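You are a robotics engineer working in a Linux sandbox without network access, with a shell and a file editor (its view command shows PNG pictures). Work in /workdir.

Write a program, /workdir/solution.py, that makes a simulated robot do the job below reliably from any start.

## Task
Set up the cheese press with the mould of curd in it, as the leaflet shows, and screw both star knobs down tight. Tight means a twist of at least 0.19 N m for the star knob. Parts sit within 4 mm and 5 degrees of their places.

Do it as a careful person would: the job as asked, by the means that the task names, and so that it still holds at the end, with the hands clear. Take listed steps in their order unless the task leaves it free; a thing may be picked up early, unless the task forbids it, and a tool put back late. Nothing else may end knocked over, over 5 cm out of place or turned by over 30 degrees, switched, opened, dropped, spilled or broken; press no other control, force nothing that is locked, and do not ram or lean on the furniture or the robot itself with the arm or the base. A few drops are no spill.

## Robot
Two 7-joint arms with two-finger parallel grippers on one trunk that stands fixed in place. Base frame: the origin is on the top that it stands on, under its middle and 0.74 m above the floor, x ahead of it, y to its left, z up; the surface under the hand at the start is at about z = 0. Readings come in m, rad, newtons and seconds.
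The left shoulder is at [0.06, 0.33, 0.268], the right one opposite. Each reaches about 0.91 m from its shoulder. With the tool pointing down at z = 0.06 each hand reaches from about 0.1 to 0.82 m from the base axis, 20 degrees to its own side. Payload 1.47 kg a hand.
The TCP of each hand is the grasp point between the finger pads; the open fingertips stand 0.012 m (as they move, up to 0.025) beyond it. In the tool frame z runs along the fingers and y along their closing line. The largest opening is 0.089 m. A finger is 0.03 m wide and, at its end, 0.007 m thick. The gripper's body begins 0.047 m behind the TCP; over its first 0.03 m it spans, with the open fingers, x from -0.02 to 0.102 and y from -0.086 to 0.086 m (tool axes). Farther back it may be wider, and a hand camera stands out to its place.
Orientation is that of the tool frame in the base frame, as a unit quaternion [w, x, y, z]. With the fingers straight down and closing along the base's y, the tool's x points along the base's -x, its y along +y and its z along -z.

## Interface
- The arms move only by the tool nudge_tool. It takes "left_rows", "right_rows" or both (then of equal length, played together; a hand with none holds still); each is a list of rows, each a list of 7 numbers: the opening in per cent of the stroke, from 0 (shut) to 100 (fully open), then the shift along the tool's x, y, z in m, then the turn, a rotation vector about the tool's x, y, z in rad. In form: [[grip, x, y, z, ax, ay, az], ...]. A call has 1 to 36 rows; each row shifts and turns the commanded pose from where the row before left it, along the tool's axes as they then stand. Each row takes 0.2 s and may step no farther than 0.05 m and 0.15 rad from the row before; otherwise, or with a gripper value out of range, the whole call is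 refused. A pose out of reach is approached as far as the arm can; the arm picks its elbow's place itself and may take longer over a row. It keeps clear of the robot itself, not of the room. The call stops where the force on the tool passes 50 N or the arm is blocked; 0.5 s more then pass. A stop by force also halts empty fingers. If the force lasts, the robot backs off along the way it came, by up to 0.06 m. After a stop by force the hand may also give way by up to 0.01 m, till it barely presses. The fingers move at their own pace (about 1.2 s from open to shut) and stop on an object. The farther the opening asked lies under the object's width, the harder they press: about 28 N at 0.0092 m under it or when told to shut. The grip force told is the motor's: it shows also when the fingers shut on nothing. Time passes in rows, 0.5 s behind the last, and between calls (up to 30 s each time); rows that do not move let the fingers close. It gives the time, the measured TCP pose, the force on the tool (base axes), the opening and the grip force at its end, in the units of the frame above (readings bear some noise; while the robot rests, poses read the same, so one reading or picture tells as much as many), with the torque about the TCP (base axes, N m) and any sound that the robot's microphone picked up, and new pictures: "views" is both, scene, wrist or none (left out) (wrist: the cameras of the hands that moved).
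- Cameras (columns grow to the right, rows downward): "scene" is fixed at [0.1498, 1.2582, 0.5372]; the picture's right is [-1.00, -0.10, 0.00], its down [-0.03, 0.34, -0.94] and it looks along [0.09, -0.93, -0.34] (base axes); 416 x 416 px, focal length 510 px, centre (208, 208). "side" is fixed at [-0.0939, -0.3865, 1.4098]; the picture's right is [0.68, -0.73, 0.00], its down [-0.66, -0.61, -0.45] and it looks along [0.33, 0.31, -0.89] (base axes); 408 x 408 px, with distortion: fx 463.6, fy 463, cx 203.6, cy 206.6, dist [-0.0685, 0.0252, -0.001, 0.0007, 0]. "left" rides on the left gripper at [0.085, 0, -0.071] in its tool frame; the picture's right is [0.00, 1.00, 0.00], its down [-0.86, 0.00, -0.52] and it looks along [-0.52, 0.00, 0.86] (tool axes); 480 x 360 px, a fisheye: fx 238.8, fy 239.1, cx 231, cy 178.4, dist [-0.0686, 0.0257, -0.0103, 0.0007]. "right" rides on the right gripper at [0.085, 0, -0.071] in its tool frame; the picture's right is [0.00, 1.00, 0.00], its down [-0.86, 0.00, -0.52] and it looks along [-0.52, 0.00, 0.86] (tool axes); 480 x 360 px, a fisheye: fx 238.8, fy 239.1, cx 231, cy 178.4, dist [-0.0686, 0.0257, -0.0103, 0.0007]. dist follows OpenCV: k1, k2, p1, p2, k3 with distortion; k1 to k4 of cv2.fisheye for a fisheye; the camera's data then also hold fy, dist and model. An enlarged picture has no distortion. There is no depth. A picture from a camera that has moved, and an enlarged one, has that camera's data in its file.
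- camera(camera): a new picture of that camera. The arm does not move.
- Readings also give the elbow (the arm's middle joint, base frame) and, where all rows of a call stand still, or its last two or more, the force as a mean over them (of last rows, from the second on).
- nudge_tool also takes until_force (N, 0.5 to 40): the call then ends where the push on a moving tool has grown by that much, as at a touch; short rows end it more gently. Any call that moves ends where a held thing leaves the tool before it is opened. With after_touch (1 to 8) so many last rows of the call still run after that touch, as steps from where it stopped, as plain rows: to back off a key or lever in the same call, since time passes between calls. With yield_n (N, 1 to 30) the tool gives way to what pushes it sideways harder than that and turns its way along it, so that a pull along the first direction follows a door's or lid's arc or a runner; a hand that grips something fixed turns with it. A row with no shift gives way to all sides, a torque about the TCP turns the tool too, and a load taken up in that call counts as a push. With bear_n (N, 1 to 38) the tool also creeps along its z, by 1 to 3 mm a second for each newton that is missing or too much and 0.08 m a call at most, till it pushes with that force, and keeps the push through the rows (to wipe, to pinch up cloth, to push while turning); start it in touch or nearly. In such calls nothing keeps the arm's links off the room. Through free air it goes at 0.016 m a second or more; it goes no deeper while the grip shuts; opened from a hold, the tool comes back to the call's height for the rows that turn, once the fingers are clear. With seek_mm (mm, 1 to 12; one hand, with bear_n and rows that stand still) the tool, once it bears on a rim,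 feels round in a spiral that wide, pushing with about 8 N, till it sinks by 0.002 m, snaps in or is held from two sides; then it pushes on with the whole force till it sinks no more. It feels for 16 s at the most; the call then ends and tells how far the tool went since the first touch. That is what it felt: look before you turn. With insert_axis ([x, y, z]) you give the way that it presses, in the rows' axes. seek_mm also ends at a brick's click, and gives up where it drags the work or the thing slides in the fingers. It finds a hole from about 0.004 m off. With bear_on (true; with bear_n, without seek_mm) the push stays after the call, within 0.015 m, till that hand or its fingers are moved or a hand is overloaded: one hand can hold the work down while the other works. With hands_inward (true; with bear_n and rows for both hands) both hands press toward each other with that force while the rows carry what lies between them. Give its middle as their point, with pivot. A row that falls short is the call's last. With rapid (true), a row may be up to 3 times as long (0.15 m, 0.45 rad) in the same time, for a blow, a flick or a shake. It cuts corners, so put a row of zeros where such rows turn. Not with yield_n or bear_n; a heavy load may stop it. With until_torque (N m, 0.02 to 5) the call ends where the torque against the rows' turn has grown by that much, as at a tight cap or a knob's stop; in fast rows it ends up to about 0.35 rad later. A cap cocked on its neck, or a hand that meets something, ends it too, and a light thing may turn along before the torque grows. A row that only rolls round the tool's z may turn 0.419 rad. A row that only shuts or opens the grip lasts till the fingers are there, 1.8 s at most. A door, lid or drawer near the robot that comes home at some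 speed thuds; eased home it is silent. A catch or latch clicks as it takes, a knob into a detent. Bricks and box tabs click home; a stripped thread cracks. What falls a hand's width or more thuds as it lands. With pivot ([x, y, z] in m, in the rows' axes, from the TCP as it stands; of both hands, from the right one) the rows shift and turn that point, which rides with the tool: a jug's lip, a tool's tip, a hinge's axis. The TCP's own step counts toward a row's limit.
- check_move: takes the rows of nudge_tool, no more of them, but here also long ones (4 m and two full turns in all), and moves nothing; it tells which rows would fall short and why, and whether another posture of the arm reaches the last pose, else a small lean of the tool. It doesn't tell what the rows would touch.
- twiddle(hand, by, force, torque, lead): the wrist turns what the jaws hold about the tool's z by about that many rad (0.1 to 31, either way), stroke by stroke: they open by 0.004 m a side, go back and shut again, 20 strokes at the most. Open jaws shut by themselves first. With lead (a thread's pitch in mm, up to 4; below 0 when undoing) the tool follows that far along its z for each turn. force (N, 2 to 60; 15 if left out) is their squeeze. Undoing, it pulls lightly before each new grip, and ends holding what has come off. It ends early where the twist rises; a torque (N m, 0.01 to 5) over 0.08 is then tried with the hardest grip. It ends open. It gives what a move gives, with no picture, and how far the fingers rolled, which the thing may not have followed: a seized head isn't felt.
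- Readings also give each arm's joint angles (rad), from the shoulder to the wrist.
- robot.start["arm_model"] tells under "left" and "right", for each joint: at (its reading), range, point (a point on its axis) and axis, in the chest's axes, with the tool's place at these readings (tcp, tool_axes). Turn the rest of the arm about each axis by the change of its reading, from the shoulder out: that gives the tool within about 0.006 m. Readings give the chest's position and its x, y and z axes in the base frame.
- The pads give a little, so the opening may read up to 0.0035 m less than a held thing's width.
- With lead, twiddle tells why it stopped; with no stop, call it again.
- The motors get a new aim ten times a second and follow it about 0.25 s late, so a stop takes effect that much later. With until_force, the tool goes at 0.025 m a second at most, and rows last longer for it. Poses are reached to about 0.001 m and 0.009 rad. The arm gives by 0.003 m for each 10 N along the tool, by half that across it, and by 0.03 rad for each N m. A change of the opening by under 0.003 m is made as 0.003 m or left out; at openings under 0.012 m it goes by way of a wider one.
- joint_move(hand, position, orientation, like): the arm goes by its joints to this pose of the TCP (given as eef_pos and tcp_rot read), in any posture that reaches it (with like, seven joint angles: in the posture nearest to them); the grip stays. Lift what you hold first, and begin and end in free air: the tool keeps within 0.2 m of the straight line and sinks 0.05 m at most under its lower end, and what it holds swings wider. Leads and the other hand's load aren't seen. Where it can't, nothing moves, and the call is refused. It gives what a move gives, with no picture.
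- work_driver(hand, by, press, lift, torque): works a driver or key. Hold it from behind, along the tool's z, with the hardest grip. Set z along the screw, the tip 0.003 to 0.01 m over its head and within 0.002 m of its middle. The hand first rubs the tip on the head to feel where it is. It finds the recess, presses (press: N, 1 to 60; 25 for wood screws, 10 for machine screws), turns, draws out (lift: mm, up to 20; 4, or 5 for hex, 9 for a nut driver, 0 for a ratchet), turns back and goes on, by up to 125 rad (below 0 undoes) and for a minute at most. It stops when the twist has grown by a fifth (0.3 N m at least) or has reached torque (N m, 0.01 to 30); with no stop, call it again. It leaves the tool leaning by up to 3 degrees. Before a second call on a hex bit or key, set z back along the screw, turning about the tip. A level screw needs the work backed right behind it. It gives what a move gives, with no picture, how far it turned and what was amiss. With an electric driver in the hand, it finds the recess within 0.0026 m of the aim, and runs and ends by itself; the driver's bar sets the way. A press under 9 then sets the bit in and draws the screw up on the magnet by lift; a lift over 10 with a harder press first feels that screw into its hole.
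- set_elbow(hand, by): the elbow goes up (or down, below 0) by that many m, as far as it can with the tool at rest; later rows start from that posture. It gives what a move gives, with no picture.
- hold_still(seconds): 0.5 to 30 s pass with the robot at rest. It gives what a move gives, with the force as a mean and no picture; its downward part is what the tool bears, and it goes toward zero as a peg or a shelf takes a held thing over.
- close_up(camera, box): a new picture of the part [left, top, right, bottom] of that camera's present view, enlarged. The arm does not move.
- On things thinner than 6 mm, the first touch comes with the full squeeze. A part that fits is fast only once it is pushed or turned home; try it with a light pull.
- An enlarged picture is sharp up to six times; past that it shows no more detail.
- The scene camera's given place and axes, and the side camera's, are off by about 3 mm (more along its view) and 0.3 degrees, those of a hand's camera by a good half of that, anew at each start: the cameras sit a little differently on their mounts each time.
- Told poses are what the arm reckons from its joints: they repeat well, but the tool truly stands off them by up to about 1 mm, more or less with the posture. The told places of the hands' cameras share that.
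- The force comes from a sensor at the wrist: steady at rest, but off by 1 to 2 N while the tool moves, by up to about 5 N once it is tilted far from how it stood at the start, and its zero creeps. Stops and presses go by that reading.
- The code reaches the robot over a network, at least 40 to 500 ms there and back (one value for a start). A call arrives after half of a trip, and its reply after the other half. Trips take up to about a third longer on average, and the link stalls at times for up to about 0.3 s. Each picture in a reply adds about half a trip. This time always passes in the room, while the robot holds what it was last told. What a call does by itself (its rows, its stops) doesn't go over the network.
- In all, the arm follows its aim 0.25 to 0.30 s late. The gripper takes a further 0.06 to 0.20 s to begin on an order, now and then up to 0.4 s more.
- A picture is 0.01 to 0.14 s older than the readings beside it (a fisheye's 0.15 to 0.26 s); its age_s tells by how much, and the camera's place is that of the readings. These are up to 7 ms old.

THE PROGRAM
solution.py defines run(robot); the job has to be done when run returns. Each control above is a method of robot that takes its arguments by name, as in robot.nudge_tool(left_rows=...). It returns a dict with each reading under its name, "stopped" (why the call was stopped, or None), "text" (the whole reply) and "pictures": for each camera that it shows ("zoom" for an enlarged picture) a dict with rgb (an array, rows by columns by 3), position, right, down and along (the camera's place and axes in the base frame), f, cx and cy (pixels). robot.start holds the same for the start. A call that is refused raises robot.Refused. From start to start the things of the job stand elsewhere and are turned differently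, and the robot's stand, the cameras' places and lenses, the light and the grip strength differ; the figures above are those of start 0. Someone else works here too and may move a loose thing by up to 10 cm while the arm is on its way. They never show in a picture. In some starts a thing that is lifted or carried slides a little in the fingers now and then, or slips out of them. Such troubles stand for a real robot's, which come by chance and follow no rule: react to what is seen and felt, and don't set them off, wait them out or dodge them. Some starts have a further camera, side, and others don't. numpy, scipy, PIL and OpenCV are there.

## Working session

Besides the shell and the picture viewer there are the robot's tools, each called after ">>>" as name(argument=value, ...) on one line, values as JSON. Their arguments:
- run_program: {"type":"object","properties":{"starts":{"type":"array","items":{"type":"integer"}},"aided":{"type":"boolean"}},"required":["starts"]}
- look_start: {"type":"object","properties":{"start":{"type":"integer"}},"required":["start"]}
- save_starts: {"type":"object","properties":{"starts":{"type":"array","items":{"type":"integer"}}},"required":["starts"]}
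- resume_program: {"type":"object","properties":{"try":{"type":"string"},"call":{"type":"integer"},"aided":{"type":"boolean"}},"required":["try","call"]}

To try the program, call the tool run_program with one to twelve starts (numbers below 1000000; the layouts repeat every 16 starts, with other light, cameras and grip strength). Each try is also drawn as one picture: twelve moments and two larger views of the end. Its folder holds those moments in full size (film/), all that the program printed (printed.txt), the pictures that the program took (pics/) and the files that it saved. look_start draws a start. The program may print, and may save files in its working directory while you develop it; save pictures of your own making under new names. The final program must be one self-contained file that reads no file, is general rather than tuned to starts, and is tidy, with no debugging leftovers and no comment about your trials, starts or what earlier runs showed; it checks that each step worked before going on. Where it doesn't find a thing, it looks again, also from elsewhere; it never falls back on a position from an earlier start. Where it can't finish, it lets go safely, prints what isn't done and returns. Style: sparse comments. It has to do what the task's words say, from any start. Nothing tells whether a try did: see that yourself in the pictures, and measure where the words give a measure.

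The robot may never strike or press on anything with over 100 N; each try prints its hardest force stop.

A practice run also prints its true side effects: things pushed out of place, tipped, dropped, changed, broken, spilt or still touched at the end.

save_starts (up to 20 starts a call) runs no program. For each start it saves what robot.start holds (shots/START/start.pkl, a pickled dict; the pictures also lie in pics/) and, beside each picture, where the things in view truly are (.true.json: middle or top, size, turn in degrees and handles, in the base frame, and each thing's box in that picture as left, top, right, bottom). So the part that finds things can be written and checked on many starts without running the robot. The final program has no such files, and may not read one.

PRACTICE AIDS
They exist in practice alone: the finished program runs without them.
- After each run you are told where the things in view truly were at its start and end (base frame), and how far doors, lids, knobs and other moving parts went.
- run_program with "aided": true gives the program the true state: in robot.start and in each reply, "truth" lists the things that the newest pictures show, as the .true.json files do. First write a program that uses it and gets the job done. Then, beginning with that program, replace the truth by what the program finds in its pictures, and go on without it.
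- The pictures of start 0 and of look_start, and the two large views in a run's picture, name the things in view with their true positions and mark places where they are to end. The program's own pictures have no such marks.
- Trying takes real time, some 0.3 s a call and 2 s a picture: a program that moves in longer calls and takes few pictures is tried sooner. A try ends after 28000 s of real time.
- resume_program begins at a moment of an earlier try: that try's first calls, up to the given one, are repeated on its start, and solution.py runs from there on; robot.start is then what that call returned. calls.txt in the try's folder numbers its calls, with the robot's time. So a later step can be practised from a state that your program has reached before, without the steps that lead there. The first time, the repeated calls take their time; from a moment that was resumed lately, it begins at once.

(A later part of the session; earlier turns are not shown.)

View /workdir/ov_scene.png

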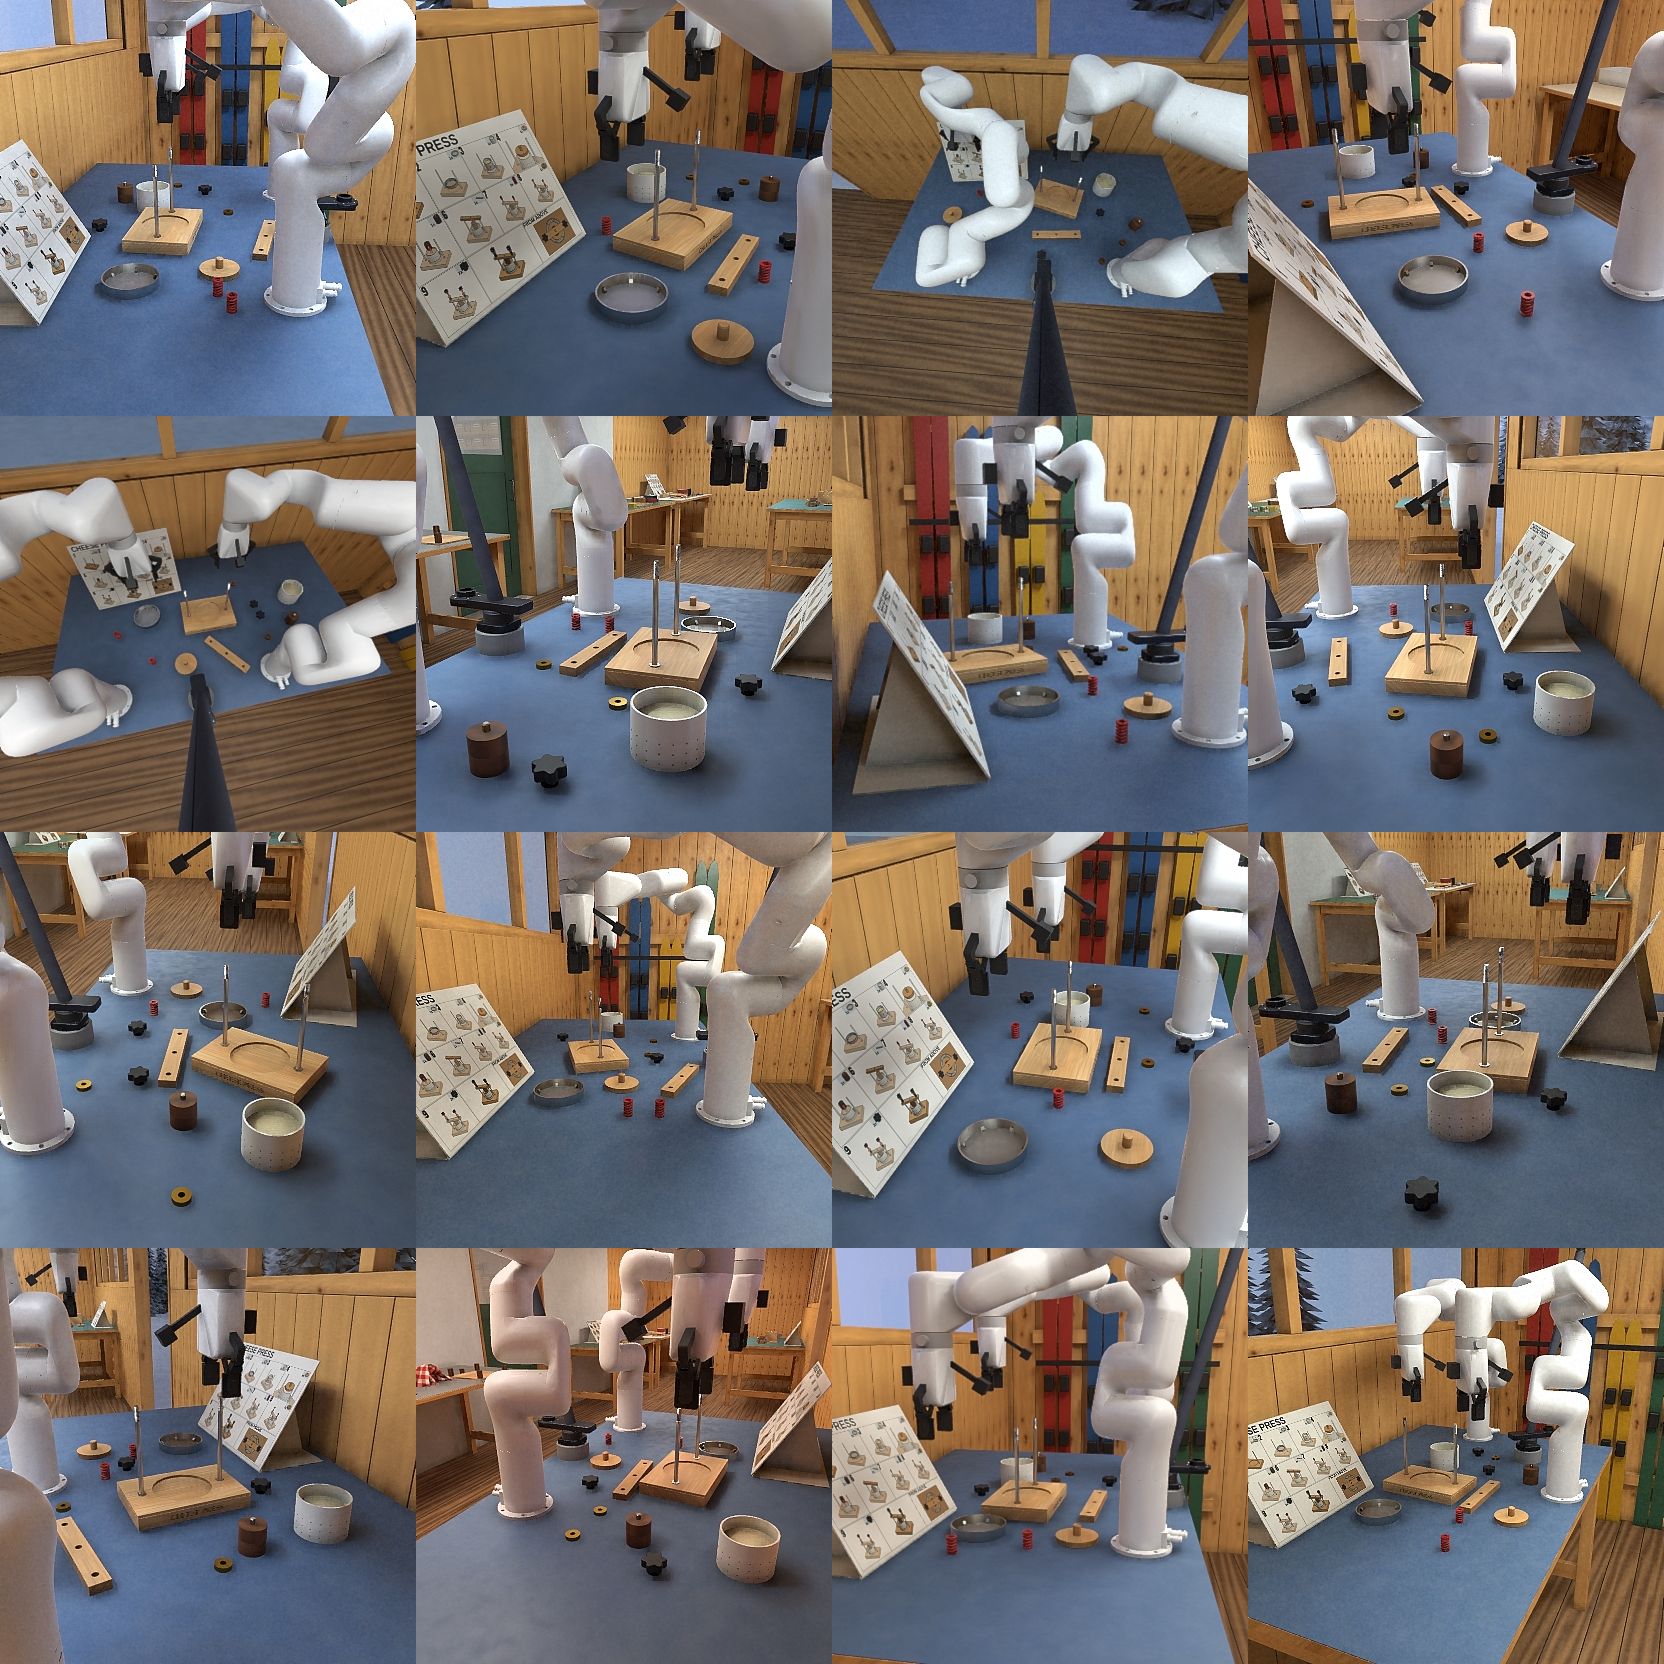

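View /workdir/ov_lay.png

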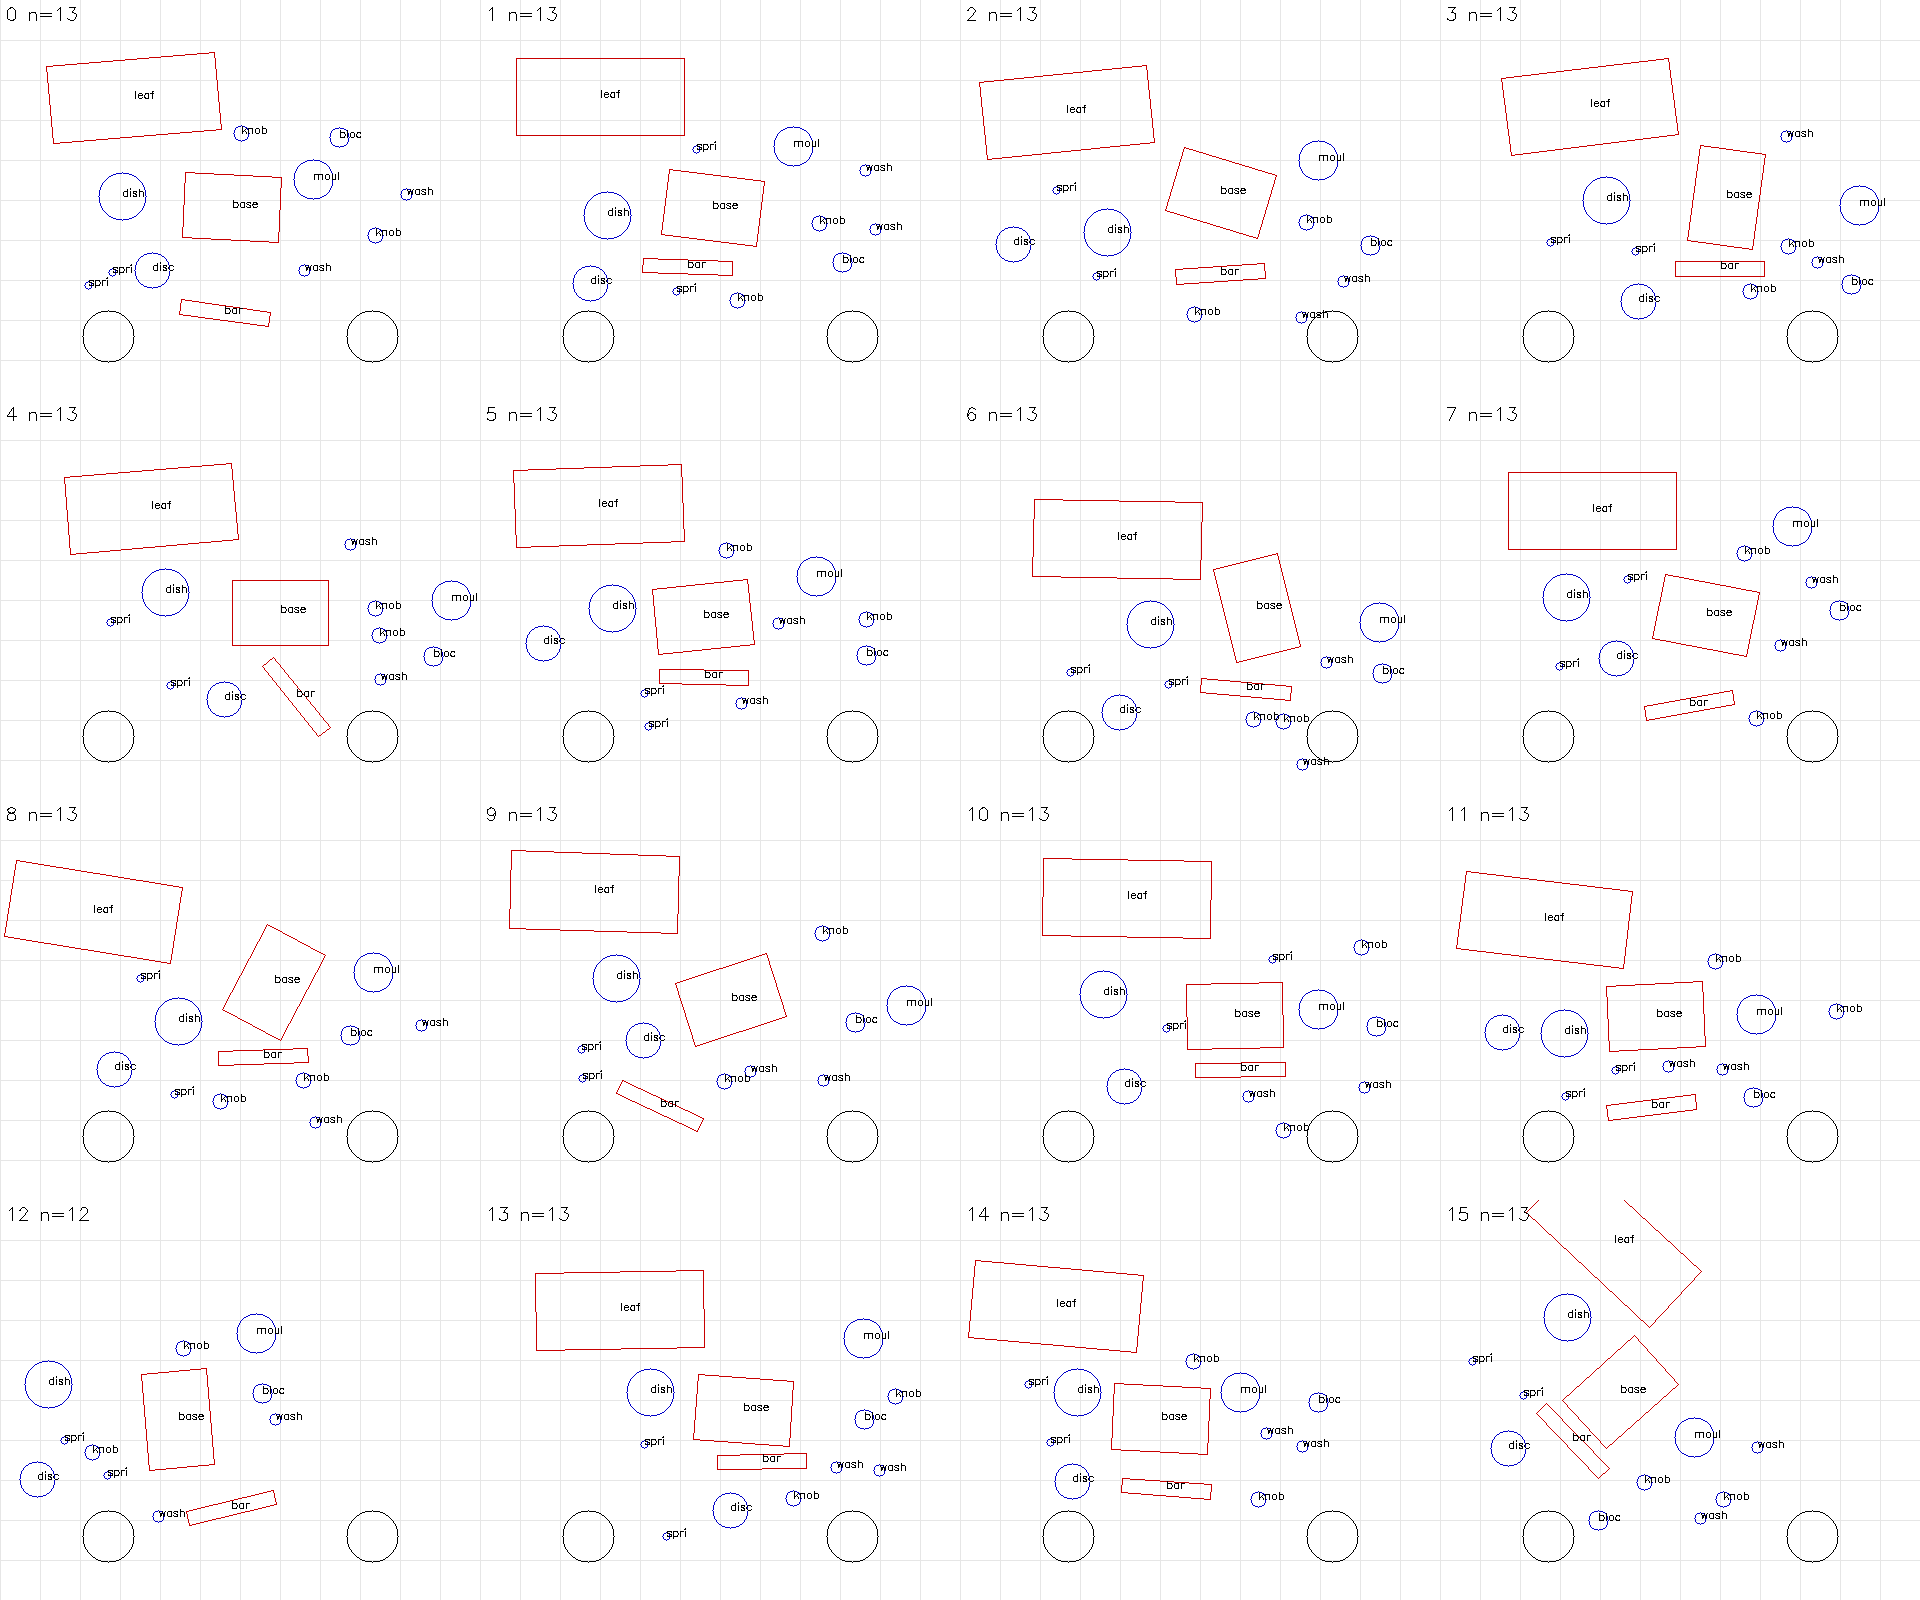

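```bash
cd /workdir; cat > solution.py <<'E'
import numpy as np
from PIL import Image
def run(robot):
    # left hand up a bit and look at the leaflet
    r=robot.nudge_tool(left_rows=[[100,0,0,-0.03,0,-0.12,0]]*4, views='both')
    print(r['text'])
    for b in ([0,100,180,280],[0,170,180,350]):
        r=robot.close_up(camera='scene', box=b)
    for b in ([10,130,90,210],[70,120,150,200],[0,190,80,270],[60,180,140,260],[100,190,180,270],[0,250,80,330],[50,230,130,310]):
        r=robot.close_up(camera='scene', box=b)
E
python3 - <<'E'
import pickle
for s in range(16):
    d=pickle.load(open(f'/workdir/shots/{s}/start.pkl','rb'))
    print(s,d['arm_model']['left']['point'][0],d['arm_model']['right']['point'][0],d['left_joint angles'],d['right_joint angles'], {k:(v['f'],v['cx'],v['cy'],v.get('dist'),v['rgb'].shape) for k,v in d['pictures'].items() if k in('left','right')})
E
```

```text
0 [0.06, 0.33, 0.0] [0.06, -0.33, 0.0] [0.977, -0.686, -0.37, 2.204, -0.23, 1.59, -2.461] [0.684, -0.222, -0.012, 1.998, -0.003, 1.365, -2.47] {'right': (238.8, 231.0, 178.4, array([-0.0686,  0.0257, -0.0103,  0.0007]), (360, 480, 3)), 'left': (238.8, 231.0, 178.4, array([-0.0686,  0.0257, -0.0103,  0.0007]), (360, 480, 3))}
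1 [0.06, 0.33, 0.0] [0.06, -0.33, 0.0] [1.414, -0.695, -0.888, 2.304, -0.534, 1.354, -2.358] [0.798, -0.274, -0.138, 2.004, -0.037, 1.412, -2.47] {'right': (238.8, 231.0, 178.4, array([-0.0686,  0.0257, -0.0103,  0.0007]), (360, 480, 3)), 'left': (238.8, 231.0, 178.4, array([-0.0686,  0.0257, -0.0103,  0.0007]), (360, 480, 3))}
2 [0.06, 0.33, 0.0] [0.06, -0.33, 0.0] [1.286, 1.197, -2.04, 2.004, 1.021, 1.801, 2.267] [0.644, -0.213, 0.024, 1.946, 0.005, 1.408, -2.473] {'right': (238.8, 231.0, 178.4, array([-0.0686,  0.0257, -0.0103,  0.0007]), (360, 480, 3)), 'left': (238.8, 231.0, 178.4, array([-0.0686,  0.0257, -0.0103,  0.0007]), (360, 480, 3))}
3 [0.06, 0.33, 0.0] [0.06, -0.33, 0.0] [0.466, -0.113, 0.031, 2.077, 0.003, 1.176, -2.646] [1.112, -0.52, -0.438, 2.119, -0.215, 1.503, -2.402] {'right': (238.8, 231.0, 178.4, array([-0.0686,  0.0257, -0.0103,  0.0007]), (360, 480, 3)), 'left': (238.8, 231.0, 178.4, array([-0.0686,  0.0257, -0.0103,  0.0007]), (360, 480, 3))}
4 [0.06, 0.33, 0.0] [0.06, -0.33, 0.0] [1.066, -0.396, -0.4, 2.154, -0.154, 1.358, -2.412] [1.398, -0.546, -0.853, 2.197, -0.412, 1.346, -2.421] {'right': (238.8, 231.0, 178.4, array([-0.0686,  0.0257, -0.0103,  0.0007]), (360, 480, 3)), 'left': (238.8, 231.0, 178.4, array([-0.0686,  0.0257, -0.0103,  0.0007]), (360, 480, 3))}
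5 [0.06, 0.33, 0.0] [0.06, -0.33, 0.0] [-0.88, -0.37, 0.567, 2.058, 0.199, 1.401, 2.763] [0.592, 0.195, 0.136, 1.443, -0.026, 1.504, -2.414] {'right': (238.8, 231.0, 178.4, array([-0.0686,  0.0257, -0.0103,  0.0007]), (360, 480, 3)), 'left': (238.8, 231.0, 178.4, array([-0.0686,  0.0257, -0.0103,  0.0007]), (360, 480, 3))}
6 [0.06, 0.33, 0.0] [0.06, -0.33, 0.0] [1.068, -0.428, -0.394, 2.073, -0.161, 1.468, -2.419] [1.332, -0.672, -0.838, 2.316, -0.494, 1.344, -2.405] {'right': (238.8, 231.0, 178.4, array([-0.0686,  0.0257, -0.0103,  0.0007]), (360, 480, 3)), 'left': (238.8, 231.0, 178.4, array([-0.0686,  0.0257, -0.0103,  0.0007]), (360, 480, 3))}
7 [0.06, 0.33, 0.0] [0.06, -0.33, 0.0] [1.072, -0.471, -0.421, 2.208, -0.19, 1.372, -2.41] [1.41, -0.522, -0.859, 2.18, -0.396, 1.339, -2.423] {'right': (238.8, 231.0, 178.4, array([-0.0686,  0.0257, -0.0103,  0.0007]), (360, 480, 3)), 'left': (238.8, 231.0, 178.4, array([-0.0686,  0.0257, -0.0103,  0.0007]), (360, 480, 3))}
8 [0.06, 0.33, 0.0] [0.06, -0.33, 0.0] [0.635, -0.442, -0.305, 2.332, -0.136, 1.237, -2.738] [0.852, -0.311, -0.197, 2.033, -0.059, 1.412, -2.468] {'right': (238.8, 231.0, 178.4, array([-0.0686,  0.0257, -0.0103,  0.0007]), (360, 480, 3)), 'left': (238.8, 231.0, 178.4, array([-0.0686,  0.0257, -0.0103,  0.0007]), (360, 480, 3))}
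9 [0.06, 0.33, 0.0] [0.06, -0.33, 0.0] [1.166, -0.627, -0.672, 2.197, -0.377, 1.466, -2.508] [1.105, -0.422, -0.435, 2.166, -0.18, 1.367, -2.402] {'right': (238.8, 231.0, 178.4, array([-0.0686,  0.0257, -0.0103,  0.0007]), (360, 480, 3)), 'left': (238.8, 231.0, 178.4, array([-0.0686,  0.0257, -0.0103,  0.0007]), (360, 480, 3))}
10 [0.06, 0.33, 0.0] [0.06, -0.33, 0.0] [0.702, -0.197, -0.227, 2.061, -0.045, 1.272, -2.649] [1.401, -0.539, -0.885, 2.262, -0.429, 1.269, -2.416] {'right': (238.8, 231.0, 178.4, array([-0.0686,  0.0257, -0.0103,  0.0007]), (360, 480, 3)), 'left': (238.8, 231.0, 178.4, array([-0.0686,  0.0257, -0.0103,  0.0007]), (360, 480, 3))}
11 [0.06, 0.33, 0.0] [0.06, -0.33, 0.0] [-0.883, -0.614, 0.635, 2.26, 0.354, 1.408, 2.74] [0.288, 0.278, 0.407, 1.478, -0.11, 1.407, -2.443] {'right': (238.8, 231.0, 178.4, array([-0.0686,  0.0257, -0.0103,  0.0007]), (360, 480, 3)), 'left': (238.8, 231.0, 178.4, array([-0.0686,  0.0257, -0.0103,  0.0007]), (360, 480, 3))}
12 [0.06, 0.33, 0.0] [0.06, -0.33, 0.0] [-1.175, -0.258, -0.065, 1.925, -0.016, 1.475, 1.906] [0.74, 0.052, 0.101, 1.84, -0.002, 1.253, -2.302] {'right': (238.8, 231.0, 178.4, array([-0.0686,  0.0257, -0.0103,  0.0007]), (360, 480, 3)), 'left': (238.8, 231.0, 178.4, array([-0.0686,  0.0257, -0.0103,  0.0007]), (360, 480, 3))}
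13 [0.06, 0.33, 0.0] [0.06, -0.33, 0.0] [0.463, 0.108, 0.211, 1.567, -0.023, 1.47, -2.468] [-1.159, -0.349, 0.77, 2.012, 0.244, 1.391, 2.677] {'right': (238.8, 231.0, 178.4, array([-0.0686,  0.0257, -0.0103,  0.0007]), (360, 480, 3)), 'left': (238.8, 231.0, 178.4, array([-0.0686,  0.0257, -0.0103,  0.0007]), (360, 480, 3))}
14 [0.06, 0.33, 0.0] [0.06, -0.33, 0.0] [-0.988, -0.265, 0.621, 2.173, 0.164, 1.192, 2.697] [0.524, 0.152, 0.182, 1.637, -0.028, 1.356, -2.431] {'right': (238.8, 231.0, 178.4, array([-0.0686,  0.0257, -0.0103,  0.0007]), (360, 480, 3)), 'left': (238.8, 231.0, 178.4, array([-0.0686,  0.0257, -0.0103,  0.0007]), (360, 480, 3))}
15 [0.06, 0.33, 0.0] [0.06, -0.33, 0.0] [-0.892, -0.534, 0.501, 2.243, 0.251, 1.384, 2.641] [0.752, 0.344, 0.079, 1.421, -0.026, 1.377, -2.309] {'right': (238.8, 231.0, 178.4, array([-0.0686,  0.0257, -0.0103,  0.0007]), (360, 480, 3)), 'left': (238.8, 231.0, 178.4, array([-0.0686,  0.0257, -0.0103,  0.0007]), (360, 480, 3))}
```

>>> run_program(starts=[1], aided=true)

```text
start 1: the program ran to its end; ended at 2 s after 10 calls; force stops 0; side effects: none; picture: runs/003_start1/film.png
truly, at the start (base frame, m): press base middle [0.38, 0.018, 0.111], turned -97.0 degrees; whey dish middle [0.361, 0.282, 0.012], turned 176.0 degrees; curd mould middle [0.535, -0.184, 0.037], turned 172.0 degrees; follower disc middle [0.191, 0.325, 0.019], turned 78.0 degrees; pusher block middle [0.243, -0.306, 0.032], turned -162.0 degrees; press bar middle [0.232, 0.081, 0.009], turned -92.0 degrees; press spring middle [0.172, 0.109, 0.018], turned 23.0 degrees; thrust washer middle [0.326, -0.389, 0.005], turned 74.0 degrees; press spring middle [0.526, 0.059, 0.018], turned 135.0 degrees; thrust washer middle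 [0.473, -0.364, 0.005], turned -59.0 degrees; star knob middle [0.15, -0.043, 0.014], turned -163.0 degrees; star knob middle [0.342, -0.249, 0.014], turned 176.0 degrees; leaflet middle [0.657, 0.3, 0.133], turned -90.0 degrees
truly, at the end (base frame, m): press base middle [0.38, 0.018, 0.111], turned -97.0 degrees; whey dish middle [0.361, 0.282, 0.012], turned 176.0 degrees; curd mould middle [0.535, -0.184, 0.037], turned 172.0 degrees; follower disc middle [0.191, 0.325, 0.019], turned 78.0 degrees; pusher block middle [0.243, -0.306, 0.032], turned -162.0 degrees; press bar middle [0.232, 0.081, 0.009], turned -92.0 degrees; press spring middle [0.172, 0.109, 0.018], turned 23.0 degrees; thrust washer middle [0.326, -0.389, 0.005], turned 74.0 degrees; press spring middle [0.526, 0.059, 0.018], turned 135.0 degrees; thrust washer middle [0.473, -0.364, 0.005], turned -59.0 degrees; star knob middle [0.15, -0.043, 0.014], turned -163.0 degrees; star knob middle [0.342, -0.249, 0.014], turned 176.0 degrees; leaflet middle [0.657, 0.3, 0.133], turned -90.0 degrees
t: 1.4
left_eef_pos: [0.3829, 0.2252, 0.3761]
left_tcp_rot: [0.241, 0.0, 0.97, 0.001]
left_wrist_force: [-0.6, -0.1, 0.5]
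left_torque: [0.01, -0.04, 0.0]
left_grip_width: 0.0889
left_grasp_force: 0.0
left_joint angles: [1.222, -0.972, -0.436, 2.405, -0.752, 1.37, -2.185]
left_elbow: [0.0069, 0.5402, 0.4731]
right_eef_pos: [0.3802, -0.0931, 0.339]
right_tcp_rot: [-0.001, 0.0, 1.0, 0.0]
right_wrist_force: [0.0, -0.1, 0.0]
right_torque: [0.01, 0.01, 0.0]
right_grip_width: 0.0889
right_grasp_force: 0.0
right_joint angles: [0.798, -0.274, -0.138, 2.004, -0.037, 1.412, -2.47]
right_elbow: [0.0449, -0.3559, 0.564]
left joints allow a turn about the tool's z of: [1.047, -6.283]
chest position: [-0.0, -0.0001, 0.268]
chest axes: [[1.0, 0.0, 0.0], [0.0, 1.0, 0.0], [0.0, 0.0, 1.0]]
```

```bash
cd /workdir; ls runs/003_start1/pics; cat > mont.py <<'E'
import sys, numpy as np
from PIL import Image, ImageDraw
out=sys.argv[1]; n=int(sys.argv[2]); fs=sys.argv[3:]
ims=[Image.open(f).convert('RGB') for f in fs]
w=max(i.width for i in ims); h=max(i.height for i in ims)
M=Image.new('RGB',(w*n,h*((len(ims)+n-1)//n)))
for k,i in enumerate(ims):
    ImageDraw.Draw(i).text((2,2),fs[k].split('/')[-1],fill=(255,255,0))
    M.paste(i,(w*(k%n),h*(k//n)))
M.save(out)
E
python3 mont.py m.png 3 runs/003_start1/pics/*zoom.png
```

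```text
000_left.json
000_left.png
000_right.json
000_right.png
000_scene.json
000_scene.png
000_side.json
000_side.png
001_left.json
001_left.png
001_scene.json
001_scene.png
002_zoom.json
002_zoom.png
003_zoom.json
003_zoom.png
004_zoom.json
004_zoom.png
005_zoom.json
005_zoom.png
006_zoom.json
006_zoom.png
007_zoom.json
007_zoom.png
008_zoom.json
008_zoom.png
009_zoom.json
009_zoom.png
010_zoom.json
010_zoom.png
```

View /workdir/m.png

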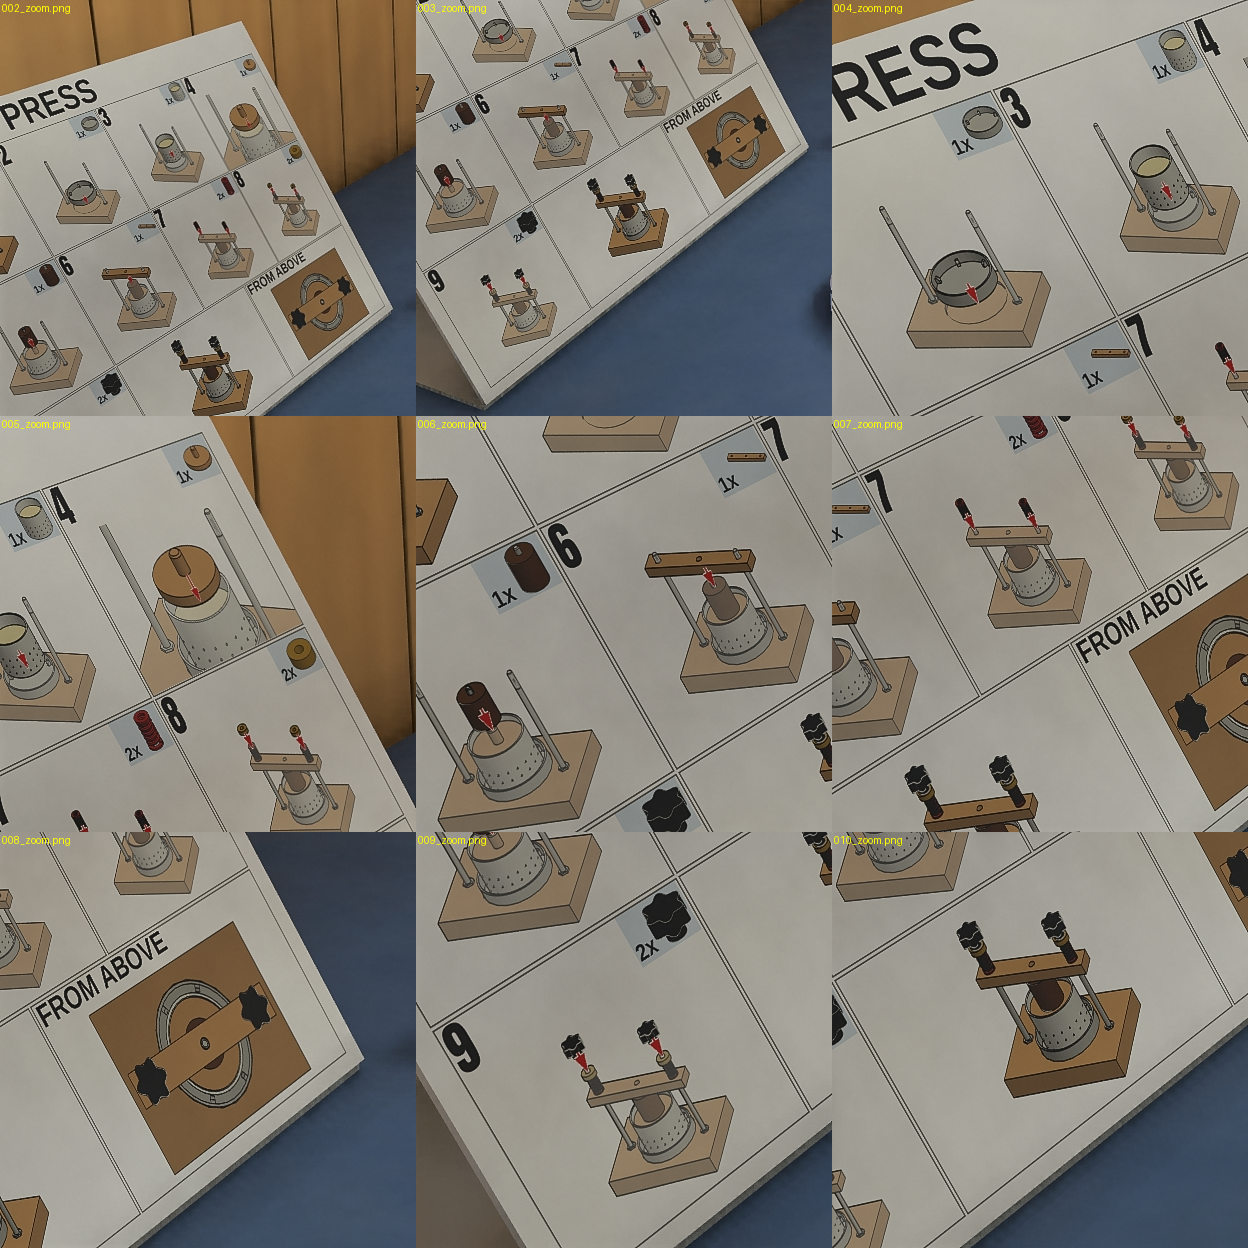

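```bash
mkdir -p /workdir/dev; cd /workdir; cat > dev/lib0.py <<'E'
import numpy as np, cv2, pickle
from scipy.spatial.transform import Rotation as Rot
np.set_printoptions(precision=4, suppress=True, linewidth=200)
SH={'left':np.array([0.06,0.33]),'right':np.array([0.06,-0.33])}
def wrap(a): return (a+np.pi)%(2*np.pi)-np.pi
def down(yaw,tilt=0.0):
    c,s=np.cos(yaw),np.sin(yaw)
    return np.array([[c,s,0],[s,-c,0],[0,0,-1.]])@Rot.from_rotvec([0,tilt,0]).as_matrix()
def quat(R):
    q=Rot.from_matrix(R).as_quat(); return [float(q[3]),*map(float,q[:3])]
class Bot:
    def __init__(s,robot):
        s.r=robot; s.last=robot.start; s.grip={'left':100,'right':100}; s.truth=robot.start.get('truth')
    def call(s,name,**k):
        r=getattr(s.r,name)(**k)
        if 'left_eef_pos' in r: s.last=r
        if r.get('stopped'): print('STOP',name,r['stopped'])
        return r
    def pose(s,h):
        q=s.last[h+'_tcp_rot']
        return np.array(s.last[h+'_eef_pos']),Rot.from_quat([*q[1:],q[0]]).as_matrix()
    def q(s,h): return np.array(s.last[h+'_joint angles'])
    def rows(s,h,p,R,step=0.045,turn=0.14,grip=None,frm=None):
        p0,R0=frm or s.pose(h); p=np.array(p,float)
        y0=np.arctan2(R0[0,1],-R0[1,1]); y1=np.arctan2(R[0,1],-R[1,1])
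        az=lambda p:np.arctan2(*(p[:2]-SH[h])[::-1])
        q7=s.q(h)[6]*(-1 if h=='right' else 1)
        want=wrap(y1-az(p))-q7+wrap(az(p)-az(p0))
        dy=wrap(y1-y0); dy+=2*np.pi*round((want-dy)/2/np.pi)
        Z=lambda a:Rot.from_rotvec([0,0,a]).as_matrix()
        rv=Rot.from_matrix((Z(dy)@R0).T@R).as_rotvec()
        n=int(max(1,np.ceil(np.linalg.norm(p-p0)/step),np.ceil(np.hypot(abs(dy),0)/turn+np.linalg.norm(rv)/turn)))
        out=[];pp,Rp=p0,R0
        for i in range(1,n+1):
            t=i/n; pi=p0+(p-p0)*t; Ri=Z(dy*t)@R0@Rot.from_rotvec(rv*t).as_matrix()
            out.append([s.grip[h] if grip is None else grip,*map(float,Rp.T@(pi-pp)),*map(float,Rot.from_matrix(Rp.T@Ri).as_rotvec())]); pp,Rp=pi,Ri
        return out
    def move(s,h,p,R=None,step=0.045,turn=0.14,grip=None,**k):
        if R is None: R=s.pose(h)[1]
        if grip is not None: s.grip[h]=grip
        rows=s.rows(h,p,R,step,turn)
        k.setdefault('views','none')
        for i in range(0,len(rows),36):
            r=s.call('nudge_tool',**{h+'_rows':rows[i:i+36]},**k)
            if r['stopped']: break
        p1,R1=s.pose(h)
        print('move',h,np.array(p),'err',(p1-p)*1000,Rot.from_matrix(R1@R.T).as_rotvec(),'q',s.q(h),'F',r[h+'_wrist_force'],'t',r['t'])
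        return r
    def fingers(s,h,g):
        s.grip[h]=g
        r=s.call('nudge_tool',**{h+'_rows':[[g,0,0,0,0,0,0]]*2},views='none')
        print('grip',r[h+'_grip_width'],r[h+'_grasp_force']); return r
    def cam(s,c): return s.call('camera',camera=c)['pictures'][c]
    def zoom(s,c,pic,P,rad):
        u=project(pic,np.array(P)[None])[0]; d=np.linalg.norm(P-pic['position']); w=pic['f']*rad/d
        H,W=pic['rgb'].shape[:2]
        box=[max(0,u[0]-w*W/H),max(0,u[1]-w),min(W,u[0]+w*W/H),min(H,u[1]+w)]
        return s.call('close_up',camera=c,box=[int(b) for b in box])['pictures']['zoom']
    def find(s,name): return [t for t in s.truth if t['name']==name]
def project(pic,P):
    M=np.array([pic['right'],pic['down'],pic['along']])
    X=(np.asarray(P)-pic['position'])@M.T
    fy=pic.get('fy',pic['f'])
    if pic.get('model')=='fisheye':
        r=np.hypot(X[...,0],X[...,1])+1e-12; t=np.arctan2(r,X[...,2]); k=pic['dist']
        g=t*(1+k[0]*t**2+k[1]*t**4+k[2]*t**6+k[3]*t**8)/r
    else: g=1/X[...,2]
    return np.stack([pic['cx']+pic['f']*g*X[...,0],pic['cy']+fy*g*X[...,1]],-1)
CAM=np.array([0.085,0,-0.071])
E
cat > dev/e1.py <<'E'
def run(robot):
    b=Bot(robot)
    T=lambda n,i=0:np.array(b.find(n)[i]['centre'])
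    print(robot.check_move(right_rows=[[100,0,0,0,0,0,3.0],[100,0.2,0.3,0.3,0,0,0]]))
    b.move('left',[0.3,0.42,0.36])
    b.move('right',[0.35,-0.2,0.36])
    def look(h,P,yaw,dist,elev,rad):
        # camera at dist from P, optical ray 15 deg above the centre
        tilt=np.radians(90-elev-20)
        R=down(yaw,-tilt)
        d=np.array([np.cos(yaw)*np.cos(np.radians(elev)),np.sin(yaw)*np.cos(np.radians(elev)),np.sin(np.radians(elev))])
        p=P+d*dist-R@CAM
        p0,_=b.pose(h)
        b.move(h,[p0[0],p0[1],0.34]); b.move(h,[p[0],p[1],0.34],R); b.move(h,p,R)
        pic=b.cam(h); b.zoom(h,pic,P,rad)
    look('right',T('curd mould'),-1.57,0.25,60,0.07)
    look('right',T('pusher block'),-1.57,0.2,60,0.04)
    look('right',T('star knob',0),-1.57,0.2,60,0.03)
    look('right',T('thrust washer',1),-1.57,0.2,60,0.03)
    B=T('press base')
    look('right',np.array([B[0],B[1],0.03]),-1.57,0.45,88,0.1)
    look('right',np.array([B[0]-0.005,B[1]-0.09,0.21]),-1.57,0.2,55,0.03)
    b.move('right',[0.35,-0.3,0.36])
    look('left',T('whey dish'),1.57,0.25,60,0.07)
    look('left',T('follower disc'),0.3,0.22,60,0.05)
    look('left',T('press spring',1),0.3,0.2,60,0.03)
    look('left',T('press bar'),0.0,0.25,80,0.09)
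E
cat dev/lib0.py dev/e1.py > solution.py
```

```text
(no output)
```

>>> run_program(starts=[0], aided=true)

```text
start 0: the program ran to its end; ended at 82 s after 55 calls; force stops 0; side effects: none; picture: runs/004_start0/film.png
truly, at the start (base frame, m): press base middle [0.381, 0.02, 0.111], turned -93.0 degrees; whey dish middle [0.41, 0.295, 0.012], turned 30.0 degrees; curd mould middle [0.452, -0.183, 0.037], turned -92.0 degrees; follower disc middle [0.223, 0.22, 0.019], turned -11.0 degrees; pusher block middle [0.556, -0.249, 0.032], turned 94.0 degrees; press bar middle [0.117, 0.038, 0.009], turned -98.0 degrees; press spring middle [0.186, 0.38, 0.018], turned 56.0 degrees; thrust washer middle [0.224, -0.162, 0.005], turned -85.0 degrees; press spring middle [0.219, 0.318, 0.018], turned -154.0 degrees; thrust washer middle [0.413, -0.415, 0.005], turned -168.0 degrees; star knob middle [0.311, -0.338, 0.014], turned 67.0 degrees; star knob middle [0.567, -0.003, 0.014], turned -82.0 degrees; leaflet middle [0.655, 0.265, 0.133], turned -85.0 degrees
truly, at the end (base frame, m): press base middle [0.381, 0.02, 0.111], turned -93.0 degrees; whey dish middle [0.41, 0.295, 0.012], turned 30.0 degrees; curd mould middle [0.452, -0.183, 0.037], turned -92.0 degrees; follower disc middle [0.223, 0.22, 0.019], turned -11.0 degrees; pusher block middle [0.556, -0.249, 0.032], turned 94.0 degrees; press bar middle [0.117, 0.038, 0.009], turned -98.0 degrees; press spring middle [0.186, 0.38, 0.018], turned 56.0 degrees; thrust washer middle [0.224, -0.162, 0.005], turned -85.0 degrees; press spring middle [0.219, 0.318, 0.018], turned -154.0 degrees; thrust washer middle [0.413, -0.415, 0.005], turned -168.0 degrees; star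 knob middle [0.311, -0.338, 0.014], turned 67.0 degrees; star knob middle [0.567, -0.003, 0.014], turned -82.0 degrees
, 0.6, 0.3] t 51.2
move right [ 0.376  -0.0842  0.34  ] err [ 0.4887  0.3354 -0.4   ] [ 0.0064 -0.0016  0.0004] q [-0.176 -0.471  0.559  2.133  0.508  1.349  1.813] F [-0.5, -1.0, 0.2] t 53.0
move right [ 0.376  -0.0842  0.3272] err [-0.1113 -0.6646 -0.3493] [-0.0064 -0.     -0.0008] q [-0.176 -0.471  0.569  2.164  0.504  1.321  1.812] F [-0.2, -0.8, 0.3] t 53.9
move right [ 0.35 -0.3   0.36] err [-0.7 -0.5 -0.3] [ 0.0042 -0.0014 -0.0002] q [-0.274 -0.634  0.106  2.232  0.318  1.588  1.379] F [-0.3, -0.6, 0.3] t 56.4
move left [0.3003 0.4198 0.34  ] err [-0.3  0.3  0.1] [-0.002  0.     0.   ] q [-1.007 -0.85   0.387  2.337  0.29   1.616  2.409] F [0.0, -0.2, 0.1] t 57.3
move left [0.41  0.324 0.34 ] err [ 0.6769 -0.2623 -0.2   ] [ 0.0075 -0.      0.0008] q [-0.532 -0.457  0.339  2.131  0.311  1.491  1.309] F [0.0, -0.4, 0.2] t 60.6
move left [0.41   0.324  0.1733] err [-1.0231 -0.4623 -0.2451] [-0.0024  0.0018  0.0049] q [-0.497 -0.354  0.401  2.532  0.374  0.993  1.237] F [0.1, -0.4, 0.1] t 62.3
move left [0.409  0.3235 0.34  ] err [0.  0.9 0.2] [ 0.0028 -0.0028  0.0002] q [-0.536 -0.464  0.333  2.135  0.319  1.492  1.304] F [-0.3, -0.4, 0.1] t 64.5
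move left [0.2363 0.2241 0.34  ] err [-0.1387  0.3739  0.5   ] [-0.0024 -0.0007 -0.0055] q [-0.08  -0.871  0.272  2.349  0.281  1.801  0.419] F [-0.1, -0.3, 0.0] t 67.2
move left [0.2363 0.2241 0.1544] err [-0.8387 -0.2261  0.2357] [-0.0006  0.0036 -0.0018] q [-0.033 -0.876  0.436  2.871  0.438  1.292  0.365] F [-0.1, -0.2, 0.3] t 69.0
move left [0.2355 0.2239 0.34  ] err [-0.5  0.   0.1] [-0.0033 -0.0045  0.0004] q [-0.07  -0.873  0.267  2.353  0.279  1.799  0.429] F [0.3, -0.4, 0.0] t 71.3
move left [0.2228 0.3192 0.34  ] err [ 0.2147  0.1291 -0.1   ] [-0.0035  0.0013  0.0088] q [-0.127 -0.935  0.056  2.405  0.087  1.843  0.229] F [0.0, -0.2, 0.1] t 72.7
move left [0.2228 0.3192 0.136 ] err [-0.4853  1.1291 -0.4438] [ 0.0021 -0.      0.0001] q [-0.099 -0.974  0.101  3.007  0.129  1.278  0.201] F [-0.3, -0.3, 0.1] t 74.5
move left [0.2223 0.3203 0.34  ] err [ 0.3 -1.3  0.3] [-0.0014 -0.0042  0.0002] q [-0.115 -0.939  0.054  2.405  0.082  1.843  0.229] F [-0.1, -0.3, -0.3] t 77.0
move left [0.089 0.038 0.34 ] err [-1.4324  0.3    -0.5   ] [ 0.0081  0.0043 -0.0013] q [ 0.038 -1.286  0.744  2.218  0.668  1.847  0.623] F [-0.2, -0.2, -0.1] t 79.3
move left [0.089  0.038  0.1705] err [ 0.1676  0.     -0.0205] [ 0.0022  0.0063 -0.0018] q [ 0.183 -1.517  1.091  2.623  1.018  1.618  0.634] F [-0.5, -0.3, 0.2] t 80.8
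```

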